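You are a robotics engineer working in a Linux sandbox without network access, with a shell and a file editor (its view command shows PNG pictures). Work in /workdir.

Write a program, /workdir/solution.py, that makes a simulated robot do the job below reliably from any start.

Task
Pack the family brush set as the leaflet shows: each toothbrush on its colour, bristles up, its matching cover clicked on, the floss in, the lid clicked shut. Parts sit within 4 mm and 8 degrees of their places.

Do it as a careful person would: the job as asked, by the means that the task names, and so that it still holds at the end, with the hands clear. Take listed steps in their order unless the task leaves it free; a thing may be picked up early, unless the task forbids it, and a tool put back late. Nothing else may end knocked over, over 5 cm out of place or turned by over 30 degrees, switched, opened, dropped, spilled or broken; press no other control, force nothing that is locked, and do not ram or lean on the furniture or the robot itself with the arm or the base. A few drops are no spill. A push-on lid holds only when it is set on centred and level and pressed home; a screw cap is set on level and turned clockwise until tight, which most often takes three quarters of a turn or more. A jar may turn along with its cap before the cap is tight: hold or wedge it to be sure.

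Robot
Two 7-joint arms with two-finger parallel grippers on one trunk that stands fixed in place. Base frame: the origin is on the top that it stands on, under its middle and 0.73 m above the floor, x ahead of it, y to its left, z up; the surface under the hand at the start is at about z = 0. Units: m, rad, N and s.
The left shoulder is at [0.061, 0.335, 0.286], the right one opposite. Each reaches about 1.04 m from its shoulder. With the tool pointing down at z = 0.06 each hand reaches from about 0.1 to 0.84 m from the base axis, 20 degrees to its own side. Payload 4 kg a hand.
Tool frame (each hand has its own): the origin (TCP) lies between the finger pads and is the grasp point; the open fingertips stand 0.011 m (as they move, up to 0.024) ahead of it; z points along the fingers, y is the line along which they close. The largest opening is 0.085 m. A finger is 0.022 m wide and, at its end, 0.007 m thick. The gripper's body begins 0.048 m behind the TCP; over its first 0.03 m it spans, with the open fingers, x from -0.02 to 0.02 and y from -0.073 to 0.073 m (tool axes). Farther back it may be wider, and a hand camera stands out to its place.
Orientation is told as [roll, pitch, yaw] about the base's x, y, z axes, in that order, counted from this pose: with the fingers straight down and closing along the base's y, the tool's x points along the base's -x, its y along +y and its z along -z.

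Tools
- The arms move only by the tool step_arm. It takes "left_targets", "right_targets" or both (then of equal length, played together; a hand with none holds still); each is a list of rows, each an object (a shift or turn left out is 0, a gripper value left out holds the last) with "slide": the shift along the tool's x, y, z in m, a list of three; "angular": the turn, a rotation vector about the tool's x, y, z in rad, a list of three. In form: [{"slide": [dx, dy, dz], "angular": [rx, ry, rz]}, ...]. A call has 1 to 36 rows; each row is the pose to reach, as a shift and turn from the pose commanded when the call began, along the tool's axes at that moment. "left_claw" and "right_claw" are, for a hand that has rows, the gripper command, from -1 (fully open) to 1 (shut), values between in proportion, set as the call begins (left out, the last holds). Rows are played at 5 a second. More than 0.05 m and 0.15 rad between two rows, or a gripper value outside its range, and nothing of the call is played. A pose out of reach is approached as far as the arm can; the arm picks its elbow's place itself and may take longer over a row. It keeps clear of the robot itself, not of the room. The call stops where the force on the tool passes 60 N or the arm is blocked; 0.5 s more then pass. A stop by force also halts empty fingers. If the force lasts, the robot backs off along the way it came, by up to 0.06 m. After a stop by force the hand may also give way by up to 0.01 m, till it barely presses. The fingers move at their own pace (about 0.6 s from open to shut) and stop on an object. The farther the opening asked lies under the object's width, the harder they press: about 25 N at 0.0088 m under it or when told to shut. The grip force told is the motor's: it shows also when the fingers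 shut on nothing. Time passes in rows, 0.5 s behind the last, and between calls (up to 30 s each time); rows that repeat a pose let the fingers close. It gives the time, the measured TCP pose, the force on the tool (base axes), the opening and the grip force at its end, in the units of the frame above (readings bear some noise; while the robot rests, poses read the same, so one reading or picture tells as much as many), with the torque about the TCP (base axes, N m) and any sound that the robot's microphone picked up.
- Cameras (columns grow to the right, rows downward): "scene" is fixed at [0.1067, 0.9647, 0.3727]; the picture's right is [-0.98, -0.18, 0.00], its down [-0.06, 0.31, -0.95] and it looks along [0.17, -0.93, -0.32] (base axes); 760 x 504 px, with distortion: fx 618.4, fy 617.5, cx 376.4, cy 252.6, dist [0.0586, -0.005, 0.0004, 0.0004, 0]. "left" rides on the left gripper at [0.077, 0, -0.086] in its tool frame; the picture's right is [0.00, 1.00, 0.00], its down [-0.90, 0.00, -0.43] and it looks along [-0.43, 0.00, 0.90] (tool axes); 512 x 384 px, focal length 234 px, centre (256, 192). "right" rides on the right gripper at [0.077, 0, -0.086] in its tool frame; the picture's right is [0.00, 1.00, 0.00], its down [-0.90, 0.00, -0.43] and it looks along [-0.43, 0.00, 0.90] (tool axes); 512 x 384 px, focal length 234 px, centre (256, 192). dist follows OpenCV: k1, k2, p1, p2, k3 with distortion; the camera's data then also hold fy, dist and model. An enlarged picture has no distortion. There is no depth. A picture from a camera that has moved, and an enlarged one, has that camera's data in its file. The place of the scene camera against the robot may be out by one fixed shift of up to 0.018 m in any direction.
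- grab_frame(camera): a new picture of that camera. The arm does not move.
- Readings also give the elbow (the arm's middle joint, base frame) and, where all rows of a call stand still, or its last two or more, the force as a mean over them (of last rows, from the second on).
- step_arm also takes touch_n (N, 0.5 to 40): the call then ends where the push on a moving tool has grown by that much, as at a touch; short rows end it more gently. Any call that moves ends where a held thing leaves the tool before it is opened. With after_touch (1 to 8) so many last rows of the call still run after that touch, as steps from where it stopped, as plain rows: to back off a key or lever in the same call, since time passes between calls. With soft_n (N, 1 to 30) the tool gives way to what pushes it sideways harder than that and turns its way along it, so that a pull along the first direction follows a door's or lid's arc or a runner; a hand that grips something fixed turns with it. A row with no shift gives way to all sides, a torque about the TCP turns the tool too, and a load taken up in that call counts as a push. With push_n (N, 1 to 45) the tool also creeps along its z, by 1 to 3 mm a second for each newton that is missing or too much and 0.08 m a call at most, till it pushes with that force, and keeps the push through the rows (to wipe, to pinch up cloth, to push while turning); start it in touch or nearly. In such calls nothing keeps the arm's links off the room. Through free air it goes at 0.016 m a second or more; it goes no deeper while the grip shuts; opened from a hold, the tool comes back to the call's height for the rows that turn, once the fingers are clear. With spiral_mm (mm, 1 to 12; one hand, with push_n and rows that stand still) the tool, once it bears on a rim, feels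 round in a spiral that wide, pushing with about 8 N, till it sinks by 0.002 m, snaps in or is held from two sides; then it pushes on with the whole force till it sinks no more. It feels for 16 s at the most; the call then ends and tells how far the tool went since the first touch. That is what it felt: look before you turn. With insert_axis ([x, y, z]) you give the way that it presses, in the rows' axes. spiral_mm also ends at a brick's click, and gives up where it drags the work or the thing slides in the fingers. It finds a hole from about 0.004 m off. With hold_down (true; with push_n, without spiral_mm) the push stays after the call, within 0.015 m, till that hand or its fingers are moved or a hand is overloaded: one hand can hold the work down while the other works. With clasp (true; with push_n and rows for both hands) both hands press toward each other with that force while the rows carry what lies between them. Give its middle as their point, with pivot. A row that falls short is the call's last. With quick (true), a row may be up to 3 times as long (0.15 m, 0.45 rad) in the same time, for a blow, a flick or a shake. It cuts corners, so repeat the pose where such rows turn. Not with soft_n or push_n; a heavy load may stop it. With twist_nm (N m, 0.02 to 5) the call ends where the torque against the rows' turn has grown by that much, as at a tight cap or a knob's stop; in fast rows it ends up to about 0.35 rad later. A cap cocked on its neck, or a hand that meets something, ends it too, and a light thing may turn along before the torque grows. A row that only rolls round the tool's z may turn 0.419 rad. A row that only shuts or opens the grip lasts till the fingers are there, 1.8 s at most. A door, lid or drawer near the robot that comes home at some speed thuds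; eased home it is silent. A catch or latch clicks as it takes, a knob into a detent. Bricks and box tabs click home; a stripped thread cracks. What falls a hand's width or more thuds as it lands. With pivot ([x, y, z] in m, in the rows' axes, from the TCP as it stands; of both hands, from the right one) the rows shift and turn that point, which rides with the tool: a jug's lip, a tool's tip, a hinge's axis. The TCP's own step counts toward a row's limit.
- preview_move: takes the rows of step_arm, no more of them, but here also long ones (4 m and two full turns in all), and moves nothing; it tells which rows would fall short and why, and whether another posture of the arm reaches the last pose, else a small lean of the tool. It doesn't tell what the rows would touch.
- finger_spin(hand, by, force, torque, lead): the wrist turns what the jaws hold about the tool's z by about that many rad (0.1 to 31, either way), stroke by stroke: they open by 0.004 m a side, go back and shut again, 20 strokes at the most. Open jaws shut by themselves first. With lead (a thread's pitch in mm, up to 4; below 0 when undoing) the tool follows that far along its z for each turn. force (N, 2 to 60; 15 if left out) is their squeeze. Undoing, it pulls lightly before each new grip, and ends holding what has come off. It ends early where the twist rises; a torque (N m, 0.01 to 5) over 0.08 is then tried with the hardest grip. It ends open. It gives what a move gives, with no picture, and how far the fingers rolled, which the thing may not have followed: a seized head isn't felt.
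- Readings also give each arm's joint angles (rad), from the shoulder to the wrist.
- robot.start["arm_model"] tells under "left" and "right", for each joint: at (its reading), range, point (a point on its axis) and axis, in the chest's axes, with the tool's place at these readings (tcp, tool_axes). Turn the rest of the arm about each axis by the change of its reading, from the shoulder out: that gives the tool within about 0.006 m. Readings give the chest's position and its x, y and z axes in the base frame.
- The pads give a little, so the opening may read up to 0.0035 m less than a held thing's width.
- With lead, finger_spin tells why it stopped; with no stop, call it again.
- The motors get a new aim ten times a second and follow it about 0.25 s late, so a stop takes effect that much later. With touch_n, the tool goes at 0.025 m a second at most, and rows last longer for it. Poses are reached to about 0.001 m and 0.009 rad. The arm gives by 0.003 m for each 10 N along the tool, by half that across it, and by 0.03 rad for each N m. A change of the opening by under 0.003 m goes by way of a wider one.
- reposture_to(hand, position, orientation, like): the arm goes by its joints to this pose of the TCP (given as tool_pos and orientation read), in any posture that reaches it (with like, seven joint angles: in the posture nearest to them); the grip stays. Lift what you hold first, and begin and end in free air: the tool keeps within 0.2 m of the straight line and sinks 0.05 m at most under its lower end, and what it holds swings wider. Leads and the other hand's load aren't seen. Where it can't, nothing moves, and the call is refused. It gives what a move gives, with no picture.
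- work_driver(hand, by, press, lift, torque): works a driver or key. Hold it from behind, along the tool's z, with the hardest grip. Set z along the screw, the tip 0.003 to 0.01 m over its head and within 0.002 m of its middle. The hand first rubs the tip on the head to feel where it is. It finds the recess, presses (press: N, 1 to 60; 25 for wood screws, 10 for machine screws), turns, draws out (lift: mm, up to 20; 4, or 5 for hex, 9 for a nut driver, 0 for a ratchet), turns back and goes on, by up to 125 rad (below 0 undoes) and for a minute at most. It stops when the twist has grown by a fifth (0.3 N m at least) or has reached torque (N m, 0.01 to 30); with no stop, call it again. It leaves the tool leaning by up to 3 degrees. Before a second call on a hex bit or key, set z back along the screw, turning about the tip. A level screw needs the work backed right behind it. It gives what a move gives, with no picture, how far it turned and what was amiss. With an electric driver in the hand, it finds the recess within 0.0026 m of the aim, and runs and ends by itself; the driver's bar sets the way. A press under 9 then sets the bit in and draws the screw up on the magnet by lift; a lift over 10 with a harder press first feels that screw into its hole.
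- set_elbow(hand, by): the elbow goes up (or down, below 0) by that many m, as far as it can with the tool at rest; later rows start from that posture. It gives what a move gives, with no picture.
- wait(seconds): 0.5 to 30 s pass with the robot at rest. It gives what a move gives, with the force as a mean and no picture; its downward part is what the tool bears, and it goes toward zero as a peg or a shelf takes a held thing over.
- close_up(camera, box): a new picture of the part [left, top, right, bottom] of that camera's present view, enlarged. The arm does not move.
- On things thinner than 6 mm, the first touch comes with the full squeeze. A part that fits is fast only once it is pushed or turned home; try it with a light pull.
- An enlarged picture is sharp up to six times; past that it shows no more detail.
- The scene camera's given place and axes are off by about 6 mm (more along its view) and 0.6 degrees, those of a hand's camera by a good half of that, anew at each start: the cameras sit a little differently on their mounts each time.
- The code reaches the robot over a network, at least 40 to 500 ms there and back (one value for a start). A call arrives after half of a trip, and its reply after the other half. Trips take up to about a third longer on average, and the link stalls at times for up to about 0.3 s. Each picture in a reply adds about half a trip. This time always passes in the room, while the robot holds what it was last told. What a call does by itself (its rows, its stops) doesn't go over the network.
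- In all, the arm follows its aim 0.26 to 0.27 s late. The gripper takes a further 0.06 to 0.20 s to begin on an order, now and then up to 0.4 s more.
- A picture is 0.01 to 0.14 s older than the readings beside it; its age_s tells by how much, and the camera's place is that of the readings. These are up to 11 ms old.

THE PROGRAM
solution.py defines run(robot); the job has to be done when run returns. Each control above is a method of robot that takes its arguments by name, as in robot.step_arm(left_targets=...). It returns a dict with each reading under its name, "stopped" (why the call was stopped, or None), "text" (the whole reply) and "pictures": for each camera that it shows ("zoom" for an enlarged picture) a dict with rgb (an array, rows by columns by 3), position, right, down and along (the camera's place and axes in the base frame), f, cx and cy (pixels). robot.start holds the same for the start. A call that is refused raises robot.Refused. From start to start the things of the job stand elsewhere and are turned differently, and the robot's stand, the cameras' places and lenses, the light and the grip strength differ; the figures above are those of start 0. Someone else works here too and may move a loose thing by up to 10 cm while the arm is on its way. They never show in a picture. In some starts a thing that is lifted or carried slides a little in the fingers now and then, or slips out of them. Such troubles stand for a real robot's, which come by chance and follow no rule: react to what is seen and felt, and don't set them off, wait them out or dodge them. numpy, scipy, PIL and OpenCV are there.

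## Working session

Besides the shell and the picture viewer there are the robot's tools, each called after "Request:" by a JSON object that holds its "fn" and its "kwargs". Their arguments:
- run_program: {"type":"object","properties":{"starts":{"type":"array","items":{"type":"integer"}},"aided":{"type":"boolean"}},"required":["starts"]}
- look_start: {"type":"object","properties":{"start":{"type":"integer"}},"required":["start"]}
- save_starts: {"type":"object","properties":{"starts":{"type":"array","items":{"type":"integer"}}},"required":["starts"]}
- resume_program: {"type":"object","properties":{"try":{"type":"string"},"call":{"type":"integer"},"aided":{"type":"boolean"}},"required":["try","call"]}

Start 0 reads:
clock: 0.0
left_tool_pos: [0.4517, 0.4686, 0.3091]
left_orientation: [0.0, 0.0, -0.002]
left_wrist_force: [0.1, 0.5, -0.6]
left_wrist_torque: [0.03, 0.01, -0.01]
left_grip_width: 0.0851
left_grip_force: 0.0
left_joint angles: [0.175, 0.297, 0.703, 1.56, -0.194, 1.354, -2.594]
left_elbow: [0.1836, 0.3146, 0.6882]
right_tool_pos: [0.369, 0.0744, 0.3268]
right_orientation: [0.0, 0.0, 0.0]
right_wrist_force: [0.4, 0.5, -0.1]
right_wrist_torque: [0.02, 0.0, -0.03]
right_grip_width: 0.0854
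right_grip_force: 0.1
right_joint angles: [0.929, 0.482, 0.023, 1.159, -0.01, 1.499, 2.232]
right_elbow: [0.179, -0.179, 0.6616]
chest position: [0.0001, 0.0001, 0.2858]
chest axes: [[1.0, -0.0004, 0.0], [0.0004, 1.0, 0.0], [0.0, 0.0, 1.0]]
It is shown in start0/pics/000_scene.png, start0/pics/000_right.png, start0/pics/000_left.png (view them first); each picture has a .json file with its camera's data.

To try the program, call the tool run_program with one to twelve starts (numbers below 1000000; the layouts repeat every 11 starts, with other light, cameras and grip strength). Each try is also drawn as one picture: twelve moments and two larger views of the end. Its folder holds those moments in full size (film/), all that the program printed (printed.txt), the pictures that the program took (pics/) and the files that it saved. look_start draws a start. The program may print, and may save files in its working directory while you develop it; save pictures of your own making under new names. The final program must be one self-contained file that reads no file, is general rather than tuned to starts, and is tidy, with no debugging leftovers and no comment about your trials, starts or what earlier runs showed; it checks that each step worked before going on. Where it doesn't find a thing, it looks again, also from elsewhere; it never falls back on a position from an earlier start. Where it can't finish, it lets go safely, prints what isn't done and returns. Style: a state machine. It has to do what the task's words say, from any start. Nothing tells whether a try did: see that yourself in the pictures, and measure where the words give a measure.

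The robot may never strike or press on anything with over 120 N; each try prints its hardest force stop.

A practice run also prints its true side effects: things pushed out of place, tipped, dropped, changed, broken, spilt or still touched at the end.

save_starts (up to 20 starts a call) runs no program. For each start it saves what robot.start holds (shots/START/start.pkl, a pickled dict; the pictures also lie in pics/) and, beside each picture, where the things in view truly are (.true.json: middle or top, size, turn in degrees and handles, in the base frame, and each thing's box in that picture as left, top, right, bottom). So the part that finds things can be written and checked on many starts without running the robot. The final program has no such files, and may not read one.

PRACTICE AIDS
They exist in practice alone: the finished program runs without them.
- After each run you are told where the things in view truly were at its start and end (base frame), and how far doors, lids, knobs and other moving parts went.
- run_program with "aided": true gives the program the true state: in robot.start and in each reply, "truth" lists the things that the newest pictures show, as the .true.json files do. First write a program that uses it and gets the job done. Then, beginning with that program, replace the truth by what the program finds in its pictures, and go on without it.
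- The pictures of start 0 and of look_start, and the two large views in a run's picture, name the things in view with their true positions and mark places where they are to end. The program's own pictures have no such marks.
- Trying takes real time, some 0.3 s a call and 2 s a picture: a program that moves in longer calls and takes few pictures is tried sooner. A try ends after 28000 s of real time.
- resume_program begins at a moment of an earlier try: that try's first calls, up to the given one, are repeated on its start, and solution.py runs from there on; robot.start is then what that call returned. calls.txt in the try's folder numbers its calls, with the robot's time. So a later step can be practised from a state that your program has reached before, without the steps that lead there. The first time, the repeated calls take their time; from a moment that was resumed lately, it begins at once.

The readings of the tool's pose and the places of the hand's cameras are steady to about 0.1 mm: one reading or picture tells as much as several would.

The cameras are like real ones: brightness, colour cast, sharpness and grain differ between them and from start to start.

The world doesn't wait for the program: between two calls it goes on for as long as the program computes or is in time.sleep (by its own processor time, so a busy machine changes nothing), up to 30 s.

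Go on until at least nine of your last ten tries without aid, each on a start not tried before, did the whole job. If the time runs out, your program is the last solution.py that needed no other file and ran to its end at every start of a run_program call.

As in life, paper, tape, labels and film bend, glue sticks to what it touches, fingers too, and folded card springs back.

```bash
cd /workdir; ls -laR . | head -50; cat start0/pics/*.json; nproc; free -g; python3 -V
```

```text
.:
total 16
drwxr-xr-x  4 agent agent 4096 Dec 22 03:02 .
drwxr-xr-x 22 root  root  4096 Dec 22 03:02 ..
drwxr-xr-x  2 agent agent 4096 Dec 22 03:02 pics
drwxr-xr-x  3 agent agent 4096 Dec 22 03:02 start0

./pics:
total 8
drwxr-xr-x 2 agent agent 4096 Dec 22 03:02 .
drwxr-xr-x 4 agent agent 4096 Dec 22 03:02 ..

./start0:
total 12
drwxr-xr-x 3 agent agent 4096 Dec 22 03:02 .
drwxr-xr-x 4 agent agent 4096 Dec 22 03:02 ..
drwxr-xr-x 2 agent agent 4096 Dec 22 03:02 pics

./start0/pics:
total 1124
drwxr-xr-x 2 agent agent   4096 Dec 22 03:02 .
drwxr-xr-x 3 agent agent   4096 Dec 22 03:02 ..
-rw-r--r-- 1 agent agent    195 Jan  1  1970 000_left.json
-rw-r--r-- 1 agent agent 281081 Jan  1  1970 000_left.png
-rw-r--r-- 1 agent agent    192 Jan  1  1970 000_right.json
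-rw-r--r-- 1 agent agent 313598 Jan  1  1970 000_right.png
-rw-r--r-- 1 agent agent    276 Jan  1  1970 000_scene.json
-rw-r--r-- 1 agent agent 529328 Jan  1  1970 000_scene.png
{"position": [0.3743, 0.4695, 0.3951], "right": [0.0013, 1.0, 0.0011], "down": [0.9027, -0.0016, 0.4302], "along": [0.4302, 0.0004, -0.9027], "f": 233.5, "cx": 256.0, "cy": 192.0, "age_s": 0.024}{"position": [0.292, 0.0742, 0.4123], "right": [0.001, 1.0, 0.0007], "down": [0.9029, -0.0011, 0.4299], "along": [0.4299, 0.0002, -0.9029], "f": 233.5, "cx": 256.0, "cy": 192.0, "age_s": 0.04}{"position": [0.1067, 0.9647, 0.3727], "right": [-0.9832, -0.1826, 0.0], "down": [-0.0581, 0.3127, -0.9481], "along": [0.1731, -0.9321, -0.3181], "f": 618.4, "cx": 376.4, "cy": 252.6, "fy": 617.5, "dist": [0.0586, -0.005, 0.0004, 0.0004, 0], "model": "radial", "age_s": 0.016}2
               total        used        free      shared  buff/cache   available
Mem:               3           0           3           0           0           3
Swap:              0           0           0
Python 3.13.15
```

View /workdir/start0/pics/000_scene.png

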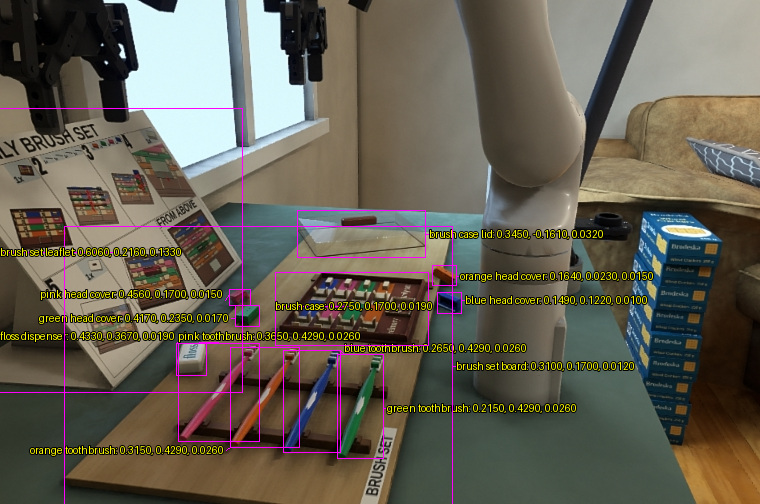

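View /workdir/start0/pics/000_right.png

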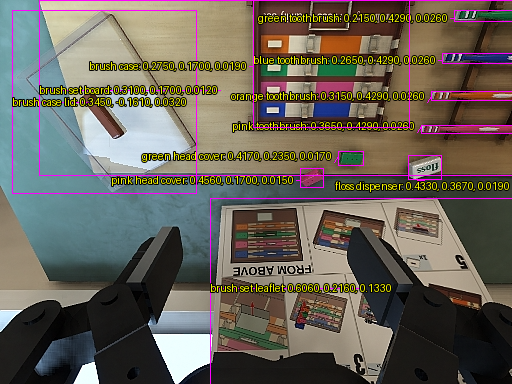

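View /workdir/start0/pics/000_left.png

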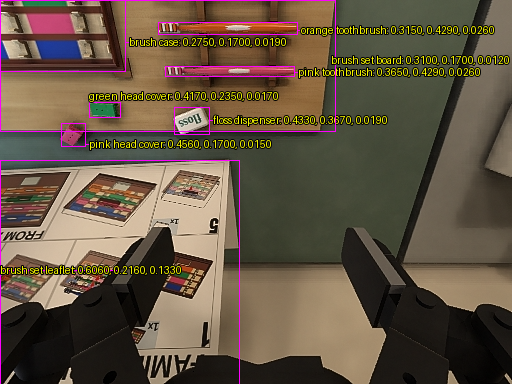

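Request:
{"fn": "save_starts", "kwargs": {"starts": [0,1,2,3,4,5,6,7,8,9,10]}}

```text
shots/0: start.pkl, pics/000_scene.true.json, pics/000_right.true.json, pics/000_left.true.json
shots/1: start.pkl, pics/000_scene.true.json, pics/000_right.true.json, pics/000_left.true.json
shots/2: start.pkl, pics/000_scene.true.json, pics/000_right.true.json, pics/000_left.true.json
shots/3: start.pkl, pics/000_scene.true.json, pics/000_right.true.json, pics/000_left.true.json
shots/4: start.pkl, pics/000_scene.true.json, pics/000_right.true.json, pics/000_left.true.json
shots/5: start.pkl, pics/000_scene.true.json, pics/000_right.true.json, pics/000_left.true.json
shots/6: start.pkl, pics/000_scene.true.json, pics/000_right.true.json, pics/000_left.true.json
shots/7: start.pkl, pics/000_scene.true.json, pics/000_right.true.json, pics/000_left.true.json
shots/8: start.pkl, pics/000_scene.true.json, pics/000_right.true.json, pics/000_left.true.json
shots/9: start.pkl, pics/000_scene.true.json, pics/000_right.true.json, pics/000_left.true.json
shots/10: start.pkl, pics/000_scene.true.json, pics/000_right.true.json, pics/000_left.true.json
```

```bash
cd /workdir; ls -R shots/0; cat shots/0/pics/000_scene.true.json; echo; python3 -c "
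import pickle
s=pickle.load(open('shots/0/start.pkl','rb'))
for k,v in s.items():
    if k=='pictures':
        for c,p in v.items(): print(c,{a:(b if a!='rgb' else b.shape) for a,b in p.items()})
    else: print(k,':',v)
"
```

```text
shots/0:
pics
start.pkl

shots/0/pics:
000_left.json
000_left.png
000_left.true.json
000_right.json
000_right.png
000_right.true.json
000_scene.json
000_scene.png
000_scene.true.json
{"time_s": 0.0, "things": [{"name": "blue toothbrush", "centre": [0.265, 0.429, 0.026], "size": [0.181, 0.012, 0.011], "yaw": -90.0, "tilt": 0, "foot_top_z": [0.02, 0.031], "box": [283, 350, 340, 452]}, {"name": "pink toothbrush", "centre": [0.365, 0.429, 0.026], "size": [0.181, 0.012, 0.011], "yaw": -90.0, "tilt": 0, "foot_top_z": [0.02, 0.031], "box": [178, 343, 259, 441]}, {"name": "green toothbrush", "centre": [0.215, 0.429, 0.026], "size": [0.181, 0.012, 0.011], "yaw": -90.0, "tilt": 0, "foot_top_z": [0.02, 0.031], "box": [337, 354, 383, 458]}, {"name": "orange toothbrush", "centre": [0.315, 0.429, 0.026], "size": [0.181, 0.012, 0.011], "yaw": -90.0, "tilt": 0, "foot_top_z": [0.02, 0.031], "box": [230, 347, 299, 447]}, {"name": "floss dispenser", "centre": [0.433, 0.367, 0.019], "size": [0.048, 0.028, 0.018], "yaw": -70.0, "tilt": 0, "foot_top_z": [0.01, 0.028], "box": [176, 343, 206, 375]}, {"name": "blue head cover", "centre": [0.149, 0.122, 0.01], "size": [0.036, 0.019, 0.013], "yaw": 140.0, "tilt": 90, "foot_top_z": [0.0, 0.019], "box": [437, 292, 461, 313]}, {"name": "pink head cover", "centre": [0.456, 0.17, 0.015], "size": [0.036, 0.019, 0.013], "yaw": 127.0, "tilt": 27, "foot_top_z": [0.0, 0.029], "box": [229, 289, 250, 305]}, {"name": "green head cover", "centre": [0.417, 0.235, 0.017], "size": [0.036, 0.019, 0.013], "yaw": 87.0, "tilt": 0, "foot_top_z":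 [0.01, 0.024], "box": [235, 305, 259, 326]}, {"name": "orange head cover", "centre": [0.164, 0.023, 0.015], "size": [0.036, 0.019, 0.013], "yaw": 177.0, "tilt": 28, "foot_top_z": [0.0, 0.029], "box": [432, 265, 456, 285]}, {"name": "brush case lid", "centre": [0.345, -0.161, 0.032], "size": [0.209, 0.175, 0.043], "yaw": 28.0, "tilt": 0, "foot_top_z": [0.01, 0.053], "box": [297, 210, 425, 257]}, {"name": "brush case", "centre": [0.275, 0.17, 0.019], "size": [0.212, 0.178, 0.018], "yaw": -90.0, "tilt": 0, "foot_top_z": [0.01, 0.028], "box": [275, 272, 428, 345]}, {"name": "brush set board", "centre": [0.31, 0.17, 0.012], "size": [0.8, 0.28, 0.023], "yaw": -90.0, "tilt": 0, "foot_top_z": [0.0, 0.023], "box": [64, 226, 452, 511]}, {"name": "brush set leaflet", "centre": [0.606, 0.216, 0.133], "size": [0.42, 0.193, 0.265], "yaw": -87.0, "tilt": 0, "foot_top_z": [0.0, 0.265], "box": [-13, 108, 242, 392]}]}
stopped : None
text : clock: 0.0
left_tool_pos: [0.4517, 0.4686, 0.3091]
left_orientation: [0.0, 0.0, -0.002]
left_wrist_force: [0.1, 0.5, -0.6]
left_wrist_torque: [0.03, 0.01, -0.01]
left_grip_width: 0.0851
left_grip_force: 0.0
left_joint angles: [0.175, 0.297, 0.703, 1.56, -0.194, 1.354, -2.594]
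left_elbow: [0.1836, 0.3146, 0.6882]
right_tool_pos: [0.369, 0.0744, 0.3268]
right_orientation: [0.0, 0.0, 0.0]
right_wrist_force: [0.4, 0.5, -0.1]
right_wrist_torque: [0.02, 0.0, -0.03]
right_grip_width: 0.0854
right_grip_force: 0.1
right_joint angles: [0.929, 0.482, 0.023, 1.159, -0.01, 1.499, 2.232]
right_elbow: [0.179, -0.179, 0.6616]
chest position: [0.0001, 0.0001, 0.2858]
chest axes: [[1.0, -0.0004, 0.0], [0.0004, 1.0, 0.0], [0.0, 0.0, 1.0]]
clock : 0.0
left_tool_pos : [0.4517, 0.4686, 0.3091]
left_orientation : [0.0, 0.0, -0.002]
left_wrist_force : [0.1, 0.5, -0.6]
left_wrist_torque : [0.03, 0.01, -0.01]
left_grip_width : 0.0851
left_grip_force : 0.0
left_joint angles : [0.175, 0.297, 0.703, 1.56, -0.194, 1.354, -2.594]
left_elbow : [0.1836, 0.3146, 0.6882]
right_tool_pos : [0.369, 0.0744, 0.3268]
right_orientation : [0.0, 0.0, 0.0]
right_wrist_force : [0.4, 0.5, -0.1]
right_wrist_torque : [0.02, 0.0, -0.03]
right_grip_width : 0.0854
right_grip_force : 0.1
right_joint angles : [0.929, 0.482, 0.023, 1.159, -0.01, 1.499, 2.232]
right_elbow : [0.179, -0.179, 0.6616]
chest position : [0.0001, 0.0001, 0.2858]
chest axes : [[1.0, -0.0004, 0.0], [0.0004, 1.0, 0.0], [0.0, 0.0, 1.0]]
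scene {'position': array([0.1067, 0.9647, 0.3727]), 'right': array([-0.9832, -0.1826,  0.    ]), 'down': array([-0.0581,  0.3127, -0.9481]), 'along': array([ 0.1731, -0.9321, -0.3181]), 'f': 618.4, 'cx': 376.4, 'cy': 252.6, 'fy': 617.5, 'dist': array([ 0.0586, -0.005 ,  0.0004,  0.0004,  0.    ]), 'model': 'radial', 'age_s': 0.016, 'rgb': (504, 760, 3)}
right {'position': array([0.292 , 0.0742, 0.4123]), 'right': array([1.e-03, 1.e+00, 7.e-04]), 'down': array([ 0.9029, -0.0011,  0.4299]), 'along': array([ 4.299e-01,  2.000e-04, -9.029e-01]), 'f': 233.5, 'cx': 256.0, 'cy': 192.0, 'age_s': 0.04, 'rgb': (384, 512, 3)}
left {'position': array([0.3743, 0.4695, 0.3951]), 'right': array([0.0013, 1.    , 0.0011]), 'down': array([ 0.9027, -0.0016,  0.4302]), 'along': array([ 4.302e-01,  4.000e-04, -9.027e-01]), 'f': 233.5, 'cx': 256.0, 'cy': 192.0, 'age_s': 0.024, 'rgb': (384, 512, 3)}
arm_model : {'left': {'at': [0.17506, 0.29618, 0.7025, 1.56102, -0.19426, 1.35525, -2.59321], 'range': [[-3.05433, 3.05433], [-2.19911, 2.19911], [-3.05433, 3.05433], [0.03491, 2.53073], [-3.05433, 3.05433], [-2.04204, 2.04204], [-3.05433, 3.05433]], 'point': [[0.06, 0.33, -0.1283], [0.0609, 0.3353, 0.0], [0.1225, 0.3309, 0.2013], [0.186, 0.3147, 0.4013], [0.3629, 0.4152, 0.3556], [0.4513, 0.469, 0.333], [0.4515, 0.4689, 0.1655]], 'axis': [[0.0, 0.0, -1.0], [0.1742, 0.9847, 0.0], [0.2874, -0.0508, 0.9565], [-0.4757, 0.8592, 0.1886], [0.8341, 0.5086, -0.2135], [-0.5206, 0.8538, 0.0], [0.0004, 0.0003, -1.0]], 'slides': [False, False, False, False, False, False, False], 'tcp': [0.4515, 0.4689, 0.0235], 'tool_axes': [[-1.0, 0.0007, -0.0003], [0.0007, 1.0, 0.0003], [0.0004, 0.0003, -1.0]]}, 'right': {'at': [0.92904, 0.48189, 0.02269, 1.1596, -0.01047, 1.50011, 2.23297], 'range': [[-3.05433, 3.05433], [-2.19911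, 2.19911], [-3.05433, 3.05433], [0.03491, 2.53073], [-3.05433, 3.05433], [-2.04204, 2.04204], [-3.05433, 3.05433]], 'point': [[0.06, -0.33, -0.1283], [0.0643, -0.3332, 0.0], [0.1278, -0.2589, 0.1865], [0.1811, -0.1769, 0.3728], [0.304, -0.0091, 0.358], [0.3689, 0.0743, 0.3506], [0.3688, 0.0745, 0.1831]], 'axis': [[0.0, 0.0, 1.0], [-0.801, 0.5986, 0.0], [-0.2775, -0.3713, -0.8861], [-0.7888, 0.6146, -0.0105], [-0.6137, -0.7864, 0.0705], [-0.7884, 0.6152, 0.0], [-0.0001, -0.0001, 1.0]], 'slides': [False, False, False, False, False, False, False], 'tcp': [0.3688, 0.0745, 0.0411], 'tool_axes': [[-1.0, 0.0004, -0.0001], [0.0004, 1.0, 0.0001], [0.0001, 0.0001, -1.0]]}}
```

```bash
cd /workdir; python3 -c "
import json,pickle
for i in range(11):
    s=pickle.load(open(f'shots/{i}/start.pkl','rb'))
    print('==',i,s['left_tool_pos'],s['left_orientation'],s['right_tool_pos'],s['right_orientation'],s['chest position'],s['pictures']['scene']['position'],s['pictures']['scene']['along'],s['pictures']['scene']['f'],s['pictures']['left']['f'],s['pictures']['right']['f'])
    T={}
    for c in ['scene','left','right']:
        for t in json.load(open(f'shots/{i}/pics/000_{c}.true.json'))['things']:
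            T[t['name']]=t
    for n in sorted(T):
        t=T[n]; print('  ',n,t['centre'],t['size'],t['yaw'],t['tilt'],t['foot_top_z'],{k:v for k,v in t.items() if k not in ('name','centre','size','yaw','tilt','foot_top_z','box')} or '')
"
python3 -c "
from PIL import Image
import pickle
W=Image.new('RGB',(760*3,504*4))
for i in range(11):
    s=pickle.load(open(f'/workdir/shots/{i}/start.pkl','rb'))
    W.paste(Image.fromarray(s['pictures']['scene']['rgb']),(760*(i%3),504*(i//3)))
W.save('/tmp/all.png')
"
```

```text
== 0 [0.4517, 0.4686, 0.3091] [0.0, 0.0, -0.002] [0.369, 0.0744, 0.3268] [0.0, 0.0, 0.0] [0.0001, 0.0001, 0.2858] [0.1067 0.9647 0.3727] [ 0.1731 -0.9321 -0.3181] 618.4 233.5 233.5
   blue head cover [0.149, 0.122, 0.01] [0.036, 0.019, 0.013] 140.0 90 [0.0, 0.019] 
   blue toothbrush [0.265, 0.429, 0.026] [0.181, 0.012, 0.011] -90.0 0 [0.02, 0.031] 
   brush case [0.275, 0.17, 0.019] [0.212, 0.178, 0.018] -90.0 0 [0.01, 0.028] 
   brush case lid [0.345, -0.161, 0.032] [0.209, 0.175, 0.043] 28.0 0 [0.01, 0.053] 
   brush set board [0.31, 0.17, 0.012] [0.8, 0.28, 0.023] -90.0 0 [0.0, 0.023] 
   brush set leaflet [0.606, 0.216, 0.133] [0.42, 0.193, 0.265] -87.0 0 [0.0, 0.265] 
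   floss dispenser [0.433, 0.367, 0.019] [0.048, 0.028, 0.018] -70.0 0 [0.01, 0.028] 
   green head cover [0.417, 0.235, 0.017] [0.036, 0.019, 0.013] 87.0 0 [0.01, 0.024] 
   green toothbrush [0.215, 0.429, 0.026] [0.181, 0.012, 0.011] -90.0 0 [0.02, 0.031] 
   orange head cover [0.164, 0.023, 0.015] [0.036, 0.019, 0.013] 177.0 28 [0.0, 0.029] 
   orange toothbrush [0.315, 0.429, 0.026] [0.181, 0.012, 0.011] -90.0 0 [0.02, 0.031] 
   pink head cover [0.456, 0.17, 0.015] [0.036, 0.019, 0.013] 127.0 27 [0.0, 0.029] 
   pink toothbrush [0.365, 0.429, 0.026] [0.181, 0.012, 0.011] -90.0 0 [0.02, 0.031] 
== 1 [0.4657, 0.5909, 0.2741] [0.0, 0.0, 0.0] [0.4517, 0.0869, 0.2996] [0.0, 0.0, 0.0] [0.0, -0.0001, 0.2857] [-0.4271  0.8797  0.3841] [ 0.7095 -0.6545 -0.2613] 646.9 233.5 233.5
   blue head cover [0.42, 0.084, 0.017] [0.036, 0.019, 0.013] 29.0 0 [0.01, 0.024] 
   blue toothbrush [0.265, 0.429, 0.026] [0.181, 0.012, 0.011] -90.0 0 [0.02, 0.031] 
   brush case [0.275, 0.17, 0.019] [0.212, 0.178, 0.018] -90.0 0 [0.01, 0.028] 
   brush case lid [0.331, -0.159, 0.032] [0.209, 0.175, 0.043] 30.0 0 [0.01, 0.053] 
   brush set board [0.31, 0.17, 0.012] [0.8, 0.28, 0.023] -90.0 0 [0.0, 0.023] 
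   brush set leaflet [0.603, 0.283, 0.133] [0.42, 0.193, 0.265] -88.0 0 [0.0, 0.265] 
   floss dispenser [0.085, 0.231, 0.009] [0.048, 0.028, 0.018] -175.0 0 [0.0, 0.018] 
   green head cover [0.281, 0.304, 0.017] [0.036, 0.019, 0.013] -176.0 0 [0.01, 0.024] 
   green toothbrush [0.215, 0.429, 0.026] [0.181, 0.012, 0.011] -90.0 0 [0.02, 0.031] 
   orange head cover [0.428, 0.422, 0.017] [0.036, 0.019, 0.013] 103.0 0 [0.01, 0.024] 
   orange toothbrush [0.315, 0.429, 0.026] [0.181, 0.012, 0.011] -90.0 0 [0.02, 0.031] 
   pink head cover [0.455, 0.171, 0.015] [0.036, 0.019, 0.013] 133.0 28 [0.0, 0.03] 
   pink toothbrush [0.365, 0.429, 0.026] [0.181, 0.012, 0.011] -90.0 0 [0.02, 0.031] 
   slip printer [0.425, 0.94, 0.064] [0.15, 0.18, 0.128] -90.0 0 [0.0, 0.128] 
== 2 [0.4487, 0.4619, 0.3399] [0.0, -0.002, -0.002] [0.3754, 0.0254, 0.3206] [0.002, 0.0, -0.002] [0.0, 0.0001, 0.286] [0.0496 0.885  0.5668] [ 0.2289 -0.8599 -0.4563] 613.1 233.5 233.5
   blue head cover [0.154, -0.023, 0.007] [0.036, 0.019, 0.013] 69.0 0 [0.0, 0.014] 
   blue plug [0.258, 0.672, 0.006] [0.015, 0.012, 0.051] -90.0 90 [0.0, 0.012] 
   blue toothbrush [0.265, 0.229, 0.026] [0.181, 0.012, 0.011] -90.0 0 [0.02, 0.031] 
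   brush case [0.275, -0.03, 0.019] [0.212, 0.178, 0.018] -90.0 0 [0.01, 0.028] 
   brush case lid [0.359, -0.33, 0.032] [0.209, 0.175, 0.043] 94.0 0 [0.01, 0.053] 
   brush set board [0.31, -0.03, 0.012] [0.8, 0.28, 0.023] -90.0 0 [0.0, 0.023] 
   brush set leaflet [0.612, -0.035, 0.133] [0.42, 0.193, 0.265] -92.0 0 [0.0, 0.265] 
   floss dispenser [0.47, 0.226, 0.015] [0.048, 0.028, 0.018] 39.0 13 [0.0, 0.03] 
   green head cover [0.456, 0.048, 0.015] [0.036, 0.019, 0.013] -33.0 25 [0.0, 0.029] 
   green toothbrush [0.215, 0.229, 0.026] [0.181, 0.012, 0.011] -90.0 0 [0.02, 0.031] 
   orange head cover [0.447, -0.151, 0.017] [0.036, 0.019, 0.013] 132.0 0 [0.01, 0.024] 
   orange toothbrush [0.315, 0.229, 0.026] [0.181, 0.012, 0.011] -90.0 0 [0.02, 0.031] 
   pink head cover [0.128, 0.198, 0.007] [0.036, 0.019, 0.013] 133.0 0 [0.0, 0.014] 
   pink toothbrush [0.365, 0.229, 0.026] [0.181, 0.012, 0.011] -90.0 0 [0.02, 0.031] 
   slip printer [0.425, 0.74, 0.064] [0.15, 0.18, 0.128] -90.0 0 [0.0, 0.128] 
== 3 [0.4863, 0.3955, 0.2479] [0.0, 0.0, 0.0] [0.3727, -0.0512, 0.3334] [0.0, -0.002, 0.0] [0.0001, -0.0001, 0.2858] [-0.2709  1.4374  0.8748] [ 0.3315 -0.8308 -0.4471] 667.5 233.5 233.5
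   blue head cover [0.455, -0.054, 0.015] [0.036, 0.019, 0.013] -135.0 28 [0.0, 0.03] 
   blue plug [0.258, 0.672, 0.006] [0.015, 0.012, 0.051] -90.0 90 [0.0, 0.012] 
   blue toothbrush [0.265, 0.229, 0.026] [0.181, 0.012, 0.011] -90.0 0 [0.02, 0.031] 
   brush case [0.275, -0.03, 0.019] [0.212, 0.178, 0.018] -90.0 0 [0.01, 0.028] 
   brush case lid [0.248, -0.38, 0.03] [0.209, 0.175, 0.043] -164.0 4 [0.0, 0.061] 
   brush set board [0.31, -0.03, 0.012] [0.8, 0.28, 0.023] -90.0 0 [0.0, 0.023] 
   brush set leaflet [0.603, 0.039, 0.133] [0.42, 0.193, 0.265] -94.0 0 [0.0, 0.265] 
   green head cover [0.465, -0.226, 0.01] [0.036, 0.019, 0.013] 110.0 90 [0.0, 0.019] 
   green toothbrush [0.215, 0.229, 0.026] [0.181, 0.012, 0.011] -90.0 0 [0.02, 0.031] 
   orange head cover [0.466, 0.199, 0.01] [0.036, 0.019, 0.013] 102.0 90 [0.0, 0.019] 
   orange toothbrush [0.315, 0.229, 0.026] [0.181, 0.012, 0.011] -90.0 0 [0.02, 0.031] 
   pink head cover [0.386, -0.226, 0.017] [0.036, 0.019, 0.013] 69.0 0 [0.01, 0.024] 
   pink toothbrush [0.365, 0.229, 0.026] [0.181, 0.012, 0.011] -90.0 0 [0.02, 0.031] 
   slip printer [0.425, 0.74, 0.064] [0.15, 0.18, 0.128] -90.0 0 [0.0, 0.128] 
== 4 [0.4276, 0.4471, 0.2716] [0.0, -0.002, -0.002] [0.3748, 0.0326, 0.3432] [0.002, 0.0, 0.0] [0.0, 0.0002, 0.2859] [-0.2946  1.1145  0.4809] [ 0.5078 -0.8114 -0.2895] 667.5 233.5 233.5
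   blue head cover [0.184, -0.071, 0.017] [0.036, 0.019, 0.013] 43.0 0 [0.01, 0.024] 
   blue toothbrush [0.265, 0.329, 0.026] [0.181, 0.012, 0.011] -90.0 0 [0.02, 0.031] 
   brush case [0.275, 0.07, 0.019] [0.212, 0.178, 0.018] -90.0 0 [0.01, 0.028] 
   brush case lid [0.331, -0.205, 0.032] [0.209, 0.175, 0.043] 104.0 0 [0.01, 0.053] 
   brush set board [0.31, 0.07, 0.012] [0.8, 0.28, 0.023] -90.0 0 [0.0, 0.023] 
   brush set leaflet [0.606, 0.052, 0.133] [0.42, 0.193, 0.265] -91.0 0 [0.0, 0.265] 
   floss dispenser [0.413, 0.322, 0.019] [0.048, 0.028, 0.018] -21.0 0 [0.01, 0.028] 
   green head cover [0.399, -0.046, 0.017] [0.036, 0.019, 0.013] -47.0 0 [0.01, 0.024] 
   green toothbrush [0.215, 0.329, 0.026] [0.181, 0.012, 0.011] -90.0 0 [0.02, 0.031] 
   orange head cover [0.428, 0.073, 0.017] [0.036, 0.019, 0.013] -22.0 0 [0.01, 0.024] 
   orange toothbrush [0.315, 0.329, 0.026] [0.181, 0.012, 0.011] -90.0 0 [0.02, 0.031] 
   pink head cover [0.41, 0.134, 0.017] [0.036, 0.019, 0.013] -144.0 0 [0.01, 0.024] 
   pink toothbrush [0.365, 0.329, 0.026] [0.181, 0.012, 0.011] -90.0 0 [0.02, 0.031] 
   slip printer [0.425, 0.84, 0.064] [0.15, 0.18, 0.128] -90.0 0 [0.0, 0.128] 
== 5 [0.4376, 0.5514, 0.3278] [0.0, 0.0, 0.0] [0.3715, 0.06, 0.2933] [0.002, 0.0, -0.002] [-0.0002, 0.0001, 0.286] [-0.1555  0.9659  0.3233] [ 0.4998 -0.8458 -0.1869] 649.6 233.5 233.5
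   blue plug [0.258, 0.772, 0.006] [0.015, 0.012, 0.051] -90.0 90 [0.0, 0.012] 
   blue toothbrush [0.265, 0.329, 0.026] [0.181, 0.012, 0.011] -90.0 0 [0.02, 0.031] 
   brush case [0.275, 0.07, 0.019] [0.212, 0.178, 0.018] -90.0 0 [0.01, 0.028] 
   brush case lid [0.36, -0.22, 0.032] [0.209, 0.175, 0.043] -85.0 0 [0.01, 0.053] 
   brush set board [0.31, 0.07, 0.012] [0.8, 0.28, 0.023] -90.0 0 [0.0, 0.023] 
   brush set leaflet [0.61, 0.059, 0.133] [0.42, 0.193, 0.265] -90.0 0 [0.0, 0.265] 
   floss dispenser [0.161, 0.242, 0.017] [0.048, 0.028, 0.018] -150.0 17 [0.0, 0.033] 
   green head cover [0.334, 0.209, 0.017] [0.036, 0.019, 0.013] -13.0 0 [0.01, 0.024] 
   green toothbrush [0.215, 0.329, 0.026] [0.181, 0.012, 0.011] -90.0 0 [0.02, 0.031] 
   orange head cover [0.466, 0.192, 0.011] [0.036, 0.019, 0.013] -65.0 36 [0.0, 0.022] 
   orange toothbrush [0.315, 0.329, 0.026] [0.181, 0.012, 0.011] -90.0 0 [0.02, 0.031] 
   pink head cover [0.181, 0.354, 0.017] [0.036, 0.019, 0.013] -69.0 0 [0.01, 0.024] 
   pink toothbrush [0.365, 0.329, 0.026] [0.181, 0.012, 0.011] -90.0 0 [0.02, 0.031] 
   slip printer [0.425, 0.84, 0.064] [0.15, 0.18, 0.128] -90.0 0 [0.0, 0.128] 
== 6 [0.442, 0.5668, 0.3394] [0.0, 0.0, 0.0] [0.3759, -0.0065, 0.3367] [0.0, 0.0, -0.002] [0.0001, 0.0001, 0.2858] [-0.2997  0.905   0.4598] [ 0.6054 -0.7413 -0.2896] 607.8 233.5 233.5
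   blue head cover [0.462, 0.006, 0.01] [0.036, 0.019, 0.013] -82.0 90 [0.0, 0.019] 
   blue plug [0.258, 0.672, 0.006] [0.015, 0.012, 0.051] -90.0 90 [0.0, 0.012] 
   blue toothbrush [0.265, 0.229, 0.026] [0.181, 0.012, 0.011] -90.0 0 [0.02, 0.031] 
   brush case [0.275, -0.03, 0.019] [0.212, 0.178, 0.018] -90.0 0 [0.01, 0.028] 
   brush case lid [0.337, -0.358, 0.032] [0.209, 0.175, 0.043] 66.0 0 [0.01, 0.053] 
   brush set board [0.31, -0.03, 0.012] [0.8, 0.28, 0.023] -90.0 0 [0.0, 0.023] 
   brush set leaflet [0.591, -0.004, 0.133] [0.42, 0.193, 0.265] -89.0 0 [0.0, 0.265] 
   floss dispenser [0.416, 0.274, 0.019] [0.048, 0.028, 0.018] 133.0 0 [0.01, 0.028] 
   green head cover [0.33, -0.168, 0.017] [0.036, 0.019, 0.013] -31.0 0 [0.01, 0.024] 
   green toothbrush [0.215, 0.229, 0.026] [0.181, 0.012, 0.011] -90.0 0 [0.02, 0.031] 
   orange head cover [0.144, -0.112, 0.007] [0.036, 0.019, 0.013] -50.0 0 [0.0, 0.014] 
   orange toothbrush [0.315, 0.229, 0.026] [0.181, 0.012, 0.011] -90.0 0 [0.02, 0.031] 
   pink head cover [0.136, 0.041, 0.007] [0.036, 0.019, 0.013] 64.0 0 [0.0, 0.014] 
   pink toothbrush [0.365, 0.229, 0.026] [0.181, 0.012, 0.011] -90.0 0 [0.02, 0.031] 
   slip printer [0.425, 0.74, 0.064] [0.15, 0.18, 0.128] -90.0 0 [0.0, 0.128] 
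== 7 [0.4324, 0.5387, 0.3206] [0.0, 0.0, 0.0] [0.3766, 0.0056, 0.3275] [0.002, 0.0, -0.002] [0.0001, 0.0001, 0.2857] [-0.0414  1.0136  0.3259] [ 0.3483 -0.9135 -0.2102] 664.0 233.5 233.5
   blue head cover [0.411, 0.175, 0.013] [0.036, 0.019, 0.013] 35.0 20 [0.0, 0.027] 
   blue toothbrush [0.215, 0.379, 0.026] [0.181, 0.012, 0.011] -90.0 0 [0.02, 0.031] 
   brush case [0.225, 0.12, 0.019] [0.212, 0.178, 0.018] -90.0 0 [0.01, 0.028] 
   brush case lid [0.193, -0.116, 0.032] [0.209, 0.175, 0.043] -169.0 0 [0.01, 0.053] 
   brush set board [0.26, 0.12, 0.012] [0.8, 0.28, 0.023] -90.0 0 [0.0, 0.023] 
   brush set leaflet [0.557, 0.148, 0.133] [0.42, 0.193, 0.265] -87.0 0 [0.0, 0.265] 
   floss dispenser [0.382, 0.339, 0.019] [0.048, 0.028, 0.018] -115.0 0 [0.01, 0.028] 
   green head cover [0.414, 0.127, 0.011] [0.036, 0.019, 0.013] -44.0 36 [0.0, 0.022] 
   green toothbrush [0.165, 0.379, 0.026] [0.181, 0.012, 0.011] -90.0 0 [0.02, 0.031] 
   orange head cover [0.372, 0.456, 0.017] [0.036, 0.019, 0.013] -44.0 0 [0.01, 0.024] 
   orange toothbrush [0.265, 0.379, 0.026] [0.181, 0.012, 0.011] -90.0 0 [0.02, 0.031] 
   pink head cover [0.359, -0.025, 0.017] [0.036, 0.019, 0.013] 151.0 0 [0.01, 0.024] 
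   pink toothbrush [0.315, 0.379, 0.026] [0.181, 0.012, 0.011] -90.0 0 [0.02, 0.031] 
   slip printer [0.375, 0.89, 0.064] [0.15, 0.18, 0.128] -90.0 0 [0.0, 0.128] 
== 8 [0.3788, 0.5469, 0.3281] [0.0, 0.0, -0.002] [0.373, 0.0492, 0.3317] [0.002, 0.002, -0.002] [0.0001, 0.0001, 0.2859] [-0.0019  0.9274  0.4988] [ 0.3312 -0.8492 -0.4114] 667.5 233.5 233.5
   blue head cover [0.412, 0.31, 0.017] [0.036, 0.019, 0.013] -88.0 0 [0.01, 0.024] 
   blue plug [0.258, 0.772, 0.006] [0.015, 0.012, 0.051] -90.0 90 [0.0, 0.012] 
   blue toothbrush [0.265, 0.329, 0.026] [0.181, 0.012, 0.011] -90.0 0 [0.02, 0.031] 
   brush case [0.275, 0.07, 0.019] [0.212, 0.178, 0.018] -90.0 0 [0.01, 0.028] 
   brush case lid [0.244, -0.273, 0.031] [0.209, 0.175, 0.043] 80.0 4 [0.0, 0.062] 
   brush set board [0.31, 0.07, 0.012] [0.8, 0.28, 0.023] -90.0 0 [0.0, 0.023] 
   brush set leaflet [0.61, 0.146, 0.133] [0.42, 0.193, 0.265] -90.0 0 [0.0, 0.265] 
   floss dispenser [0.461, 0.148, 0.016] [0.048, 0.028, 0.018] -103.0 22 [0.0, 0.031] 
   green head cover [0.456, -0.058, 0.015] [0.036, 0.019, 0.013] 45.0 26 [0.0, 0.029] 
   green toothbrush [0.215, 0.329, 0.026] [0.181, 0.012, 0.011] -90.0 0 [0.02, 0.031] 
   orange head cover [0.439, -0.141, 0.017] [0.036, 0.019, 0.013] -4.0 0 [0.01, 0.024] 
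   orange toothbrush [0.315, 0.329, 0.026] [0.181, 0.012, 0.011] -90.0 0 [0.02, 0.031] 
   pink head cover [0.418, 0.415, 0.017] [0.036, 0.019, 0.013] -43.0 0 [0.01, 0.024] 
   pink toothbrush [0.365, 0.329, 0.026] [0.181, 0.012, 0.011] -90.0 0 [0.02, 0.031] 
   slip printer [0.425, 0.84, 0.064] [0.15, 0.18, 0.128] -90.0 0 [0.0, 0.128] 
== 9 [0.4019, 0.5868, 0.3542] [0.0, 0.0, 0.0] [0.3747, 0.0326, 0.2739] [0.0, 0.0, 0.0] [-0.0001, 0.0001, 0.2858] [0.1461 1.0778 0.3711] [ 0.0912 -0.9583 -0.2708] 667.5 233.5 233.5
   blue head cover [0.389, 0.308, 0.017] [0.036, 0.019, 0.013] 94.0 0 [0.01, 0.024] 
   blue toothbrush [0.265, 0.429, 0.026] [0.181, 0.012, 0.011] -90.0 0 [0.02, 0.031] 
   brush case [0.275, 0.17, 0.019] [0.212, 0.178, 0.018] -90.0 0 [0.01, 0.028] 
   brush case lid [0.241, -0.113, 0.032] [0.209, 0.175, 0.043] -15.0 0 [0.01, 0.053] 
   brush set board [0.31, 0.17, 0.012] [0.8, 0.28, 0.023] -90.0 0 [0.0, 0.023] 
   brush set leaflet [0.598, 0.207, 0.133] [0.42, 0.193, 0.265] -94.0 0 [0.0, 0.265] 
   floss dispenser [0.108, 0.106, 0.009] [0.048, 0.028, 0.018] 70.0 0 [0.0, 0.018] 
   green head cover [0.398, -0.014, 0.017] [0.036, 0.019, 0.013] -116.0 0 [0.01, 0.024] 
   green toothbrush [0.215, 0.429, 0.026] [0.181, 0.012, 0.011] -90.0 0 [0.02, 0.031] 
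   orange head cover [0.418, -0.081, 0.017] [0.036, 0.019, 0.013] 27.0 0 [0.01, 0.024] 
   orange toothbrush [0.315, 0.429, 0.026] [0.181, 0.012, 0.011] -90.0 0 [0.02, 0.031] 
   pink head cover [0.435, 0.349, 0.017] [0.036, 0.019, 0.013] 7.0 0 [0.01, 0.024] 
   pink toothbrush [0.365, 0.429, 0.026] [0.181, 0.012, 0.011] -90.0 0 [0.02, 0.031] 
== 10 [0.4147, 0.4668, 0.3432] [0.0, 0.0, 0.0] [0.4524, 0.0829, 0.3124] [0.0, 0.0, 0.0] [0.0001, -0.0, 0.286] [0.0561 0.9895 0.362 ] [ 0.1951 -0.9375 -0.2883] 637.8 233.5 233.5
   blue head cover [0.229, -0.144, 0.017] [0.036, 0.019, 0.013] 131.0 0 [0.01, 0.024] 
   blue toothbrush [0.265, 0.429, 0.026] [0.181, 0.012, 0.011] -90.0 0 [0.02, 0.031] 
   brush case [0.275, 0.17, 0.019] [0.212, 0.178, 0.018] -90.0 0 [0.01, 0.028] 
   brush case lid [0.358, -0.119, 0.032] [0.209, 0.175, 0.043] -89.0 0 [0.01, 0.053] 
   brush set board [0.31, 0.17, 0.012] [0.8, 0.28, 0.023] -90.0 0 [0.0, 0.023] 
   brush set leaflet [0.613, 0.218, 0.133] [0.42, 0.193, 0.265] -90.0 0 [0.0, 0.265] 
   floss dispenser [0.172, 0.471, 0.019] [0.048, 0.028, 0.018] 107.0 0 [0.01, 0.028] 
   green head cover [0.435, 0.388, 0.017] [0.036, 0.019, 0.013] -12.0 0 [0.01, 0.024] 
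   green toothbrush [0.215, 0.429, 0.026] [0.181, 0.012, 0.011] -90.0 0 [0.02, 0.031] 
   orange head cover [0.302, 0.038, 0.017] [0.036, 0.019, 0.013] -13.0 0 [0.01, 0.024] 
   orange toothbrush [0.315, 0.429, 0.026] [0.181, 0.012, 0.011] -90.0 0 [0.02, 0.031] 
   pink head cover [0.465, 0.446, 0.011] [0.036, 0.019, 0.013] -60.0 36 [0.0, 0.022] 
   pink toothbrush [0.365, 0.429, 0.026] [0.181, 0.012, 0.011] -90.0 0 [0.02, 0.031] 
```

View /tmp/all.png

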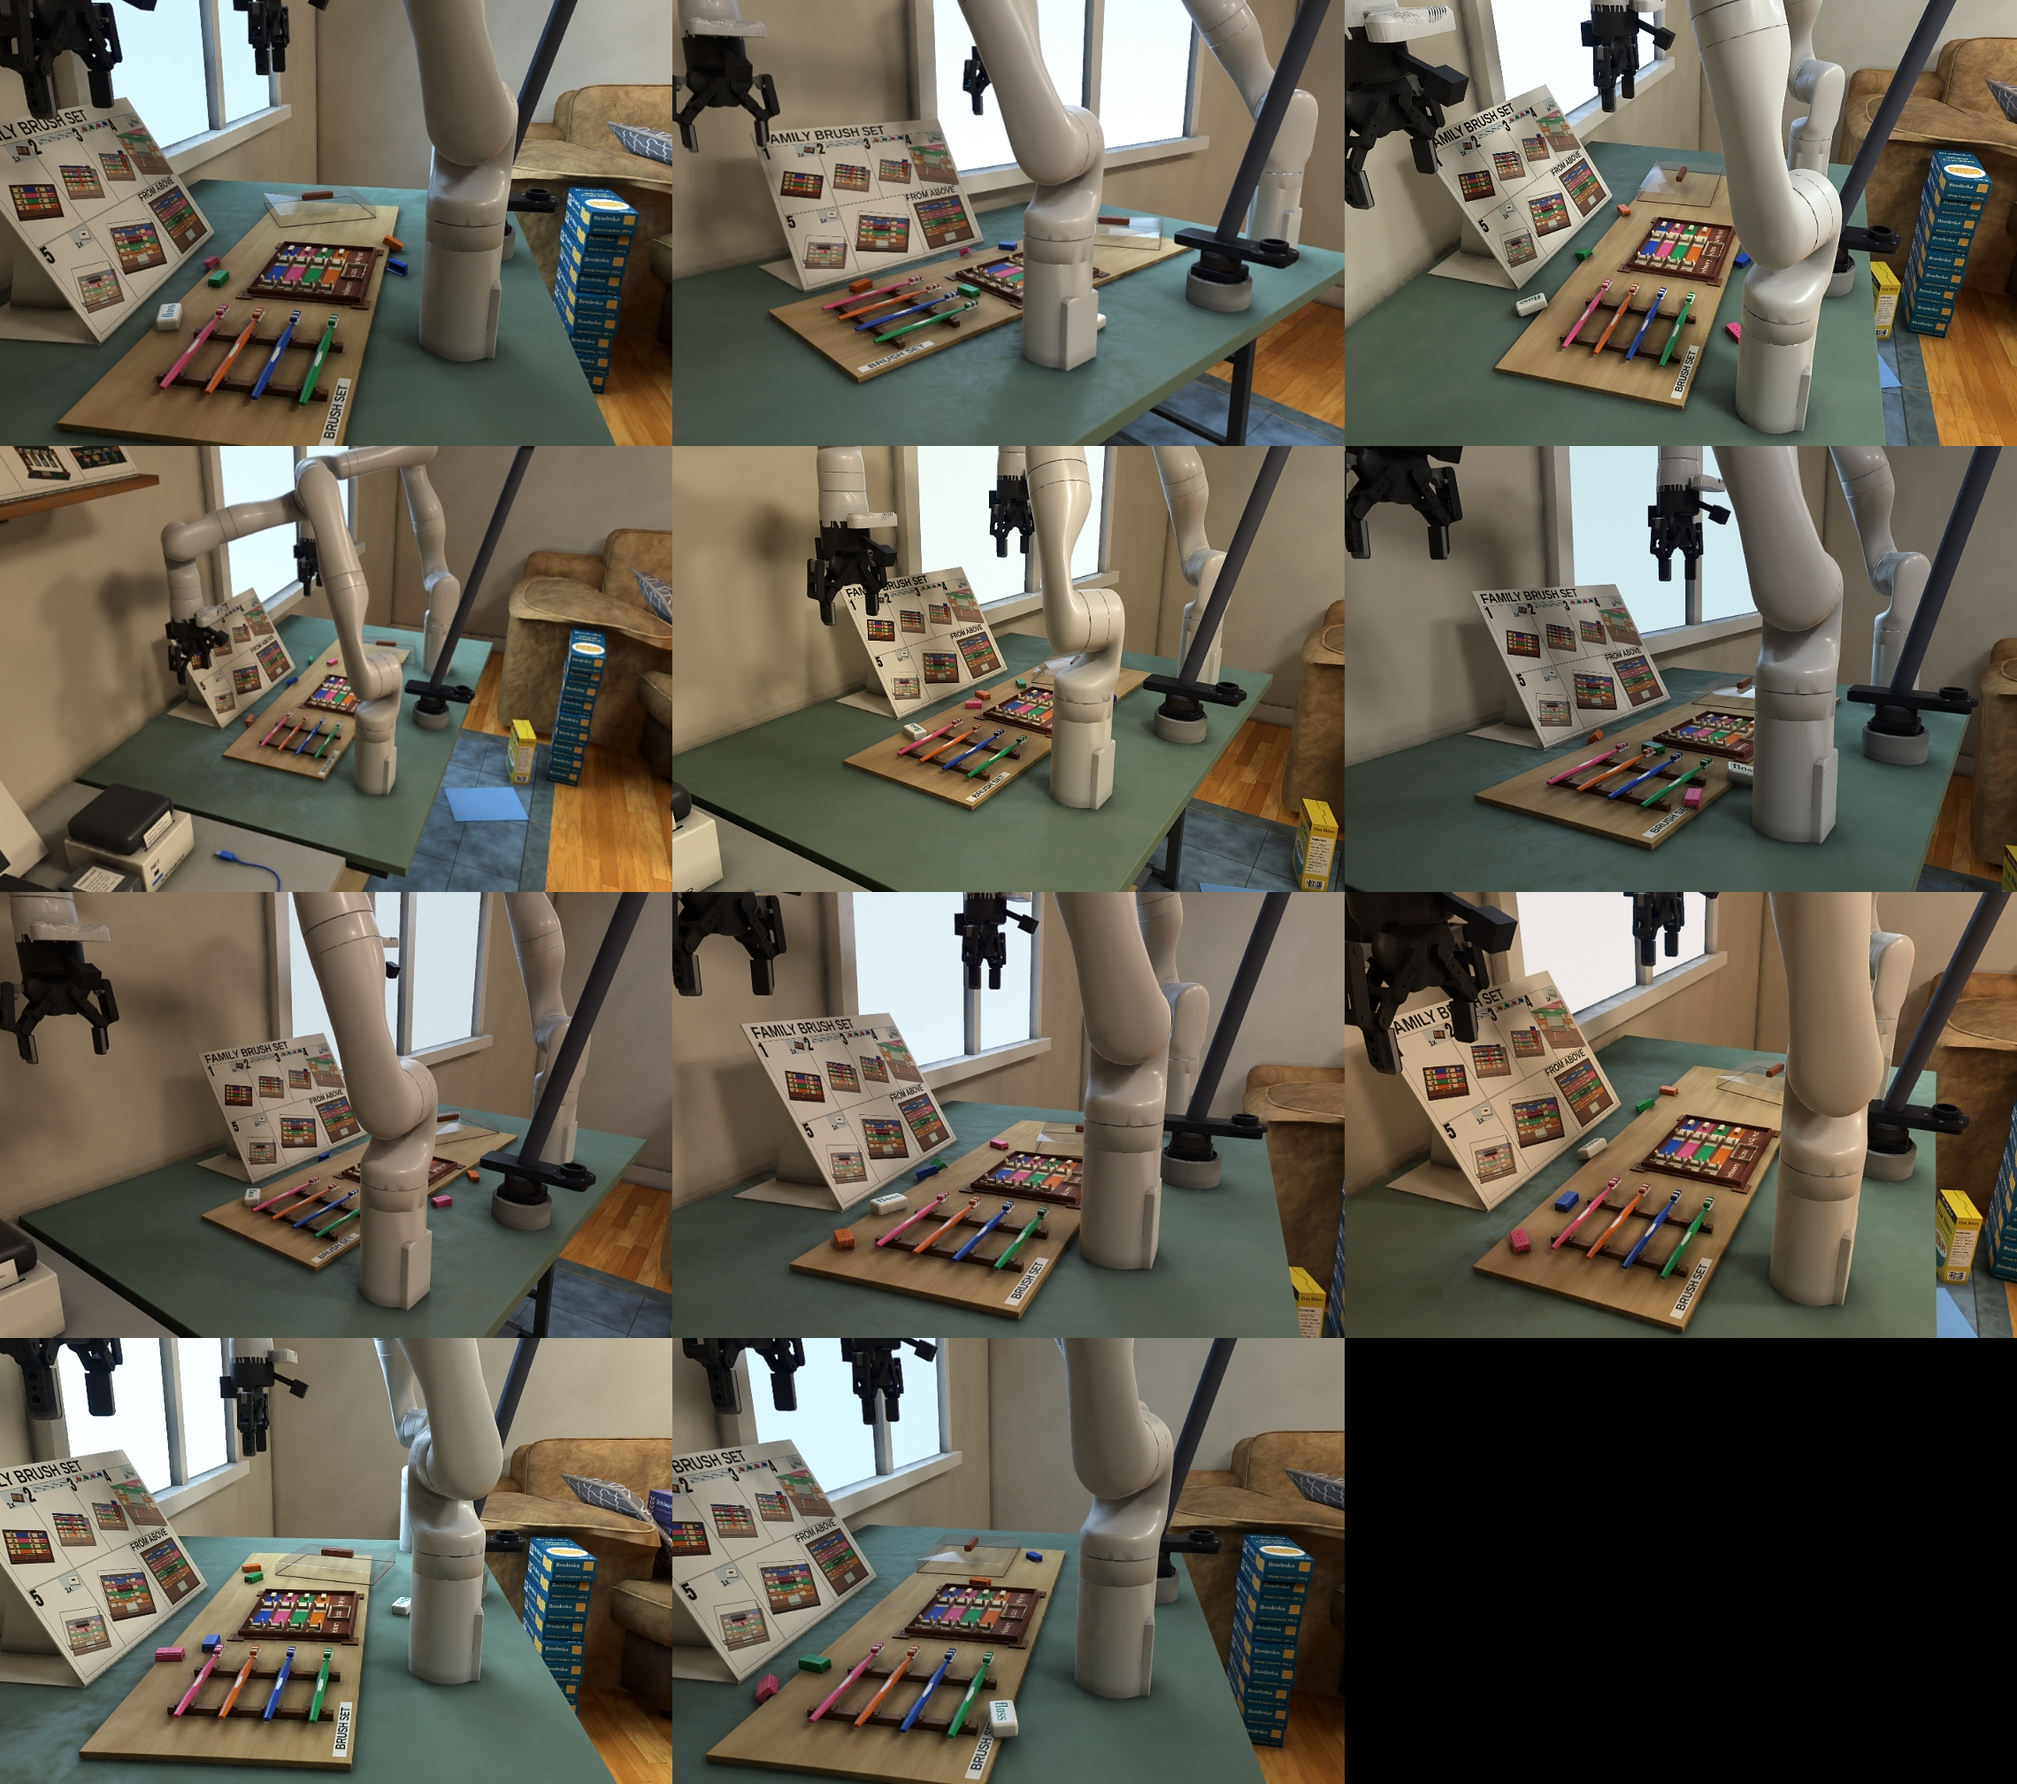

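```bash
cd /workdir; mkdir -p dev; cat > dev/base.py <<'EOF'
import numpy as np, cv2, pickle
from scipy.spatial.transform import Rotation as Rot
R0=np.diag([-1.,1,-1])
def ori(rpy): return Rot.from_euler('xyz',rpy).as_matrix()@R0
def down(yaw,pitch=0,roll=0): return Rot.from_euler('z',yaw).as_matrix()@Rot.from_euler('xyz',[roll,pitch,0]).as_matrix()@R0
class Bot:
    def __init__(s,robot):
        s.r=robot; s.last=robot.start; s.cmd={}
        for h in('left','right'): s.cmd[h]=s.pose(h)
    def pose(s,h): return np.array(s.last[h+'_tool_pos']),ori(s.last[h+'_orientation'])
    def rows(s,h,way,step=.045,turn=.14):
        p0,Q0=s.cmd[h]; p,Q=p0,Q0; rows=[]
        for (p1,Q1) in way:
            p1=np.array(p1,float)
            rv=Rot.from_matrix(Q.T@Q1).as_rotvec()
            n=max(1,int(np.ceil(max(np.linalg.norm(p1-p)/step,np.linalg.norm(rv)/turn))))
            for i in range(1,n+1):
                pi=p+(p1-p)*i/n; Qi=Q@Rot.from_rotvec(rv*i/n).as_matrix()
                rows.append((pi,Qi))
            p,Q=p1,Q1
        return rows
    def go(s,h,p,Q=None,claw=None,step=.045,hold=0,**kw):
        if Q is None: Q=s.cmd[h][1]
        rows=s.rows(h,[(p,Q)],step); rows+= [rows[-1]]*hold
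        while rows:
            part,rows=rows[:36],rows[36:]
            p0,Q0=s.cmd[h]
            t=[{'slide':(Q0.T@(a-p0)).tolist(),'angular':Rot.from_matrix(Q0.T@b).as_rotvec().tolist()} for a,b in part]
            a={h+'_targets':t}
            if claw is not None: a[h+'_claw']=claw
            r=s.r.step_arm(**a,**kw); s.last=r
            s.cmd[h]=part[-1]
            if r['stopped']:
                print('STOP',r['stopped']); s.cmd[h]=s.pose(h); break
        return r
EOF
cat dev/base.py > solution.py; cat >> solution.py <<'EOF'
def run(robot):
    b=Bot(robot)
    print(b.go('right',[0.40,-0.15,0.33],down(0))['text'])
    r=b.go('left',[0.44,0.216,0.26],down(0,-0.5))
    print(r['text']); print(r.keys(), r['pictures'].keys())
    r=robot.grab_frame(camera='left'); print(r['text'])
    for box in ([100,40,260,160],[250,40,410,160],[100,140,260,260],[250,140,410,260]):
        r=robot.close_up(camera='left',box=box); print(r['text']); print({k:(v if k!='rgb' else v.shape) for k,v in r['pictures']['zoom'].items()})
    b.go('left',[0.30,0.17,0.12],down(0,0.44))
    robot.grab_frame(camera='left')
    for box in ([100,40,260,160],[250,40,410,160],[100,140,260,260],[250,140,410,260]):
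        robot.close_up(camera='left',box=box)
    for box in ([0,100,130,240],[110,100,240,240],[0,230,130,370],[110,200,240,340],[270,260,440,350]):
        robot.close_up(camera='scene',box=box)
EOF
```

```text
(no output)
```

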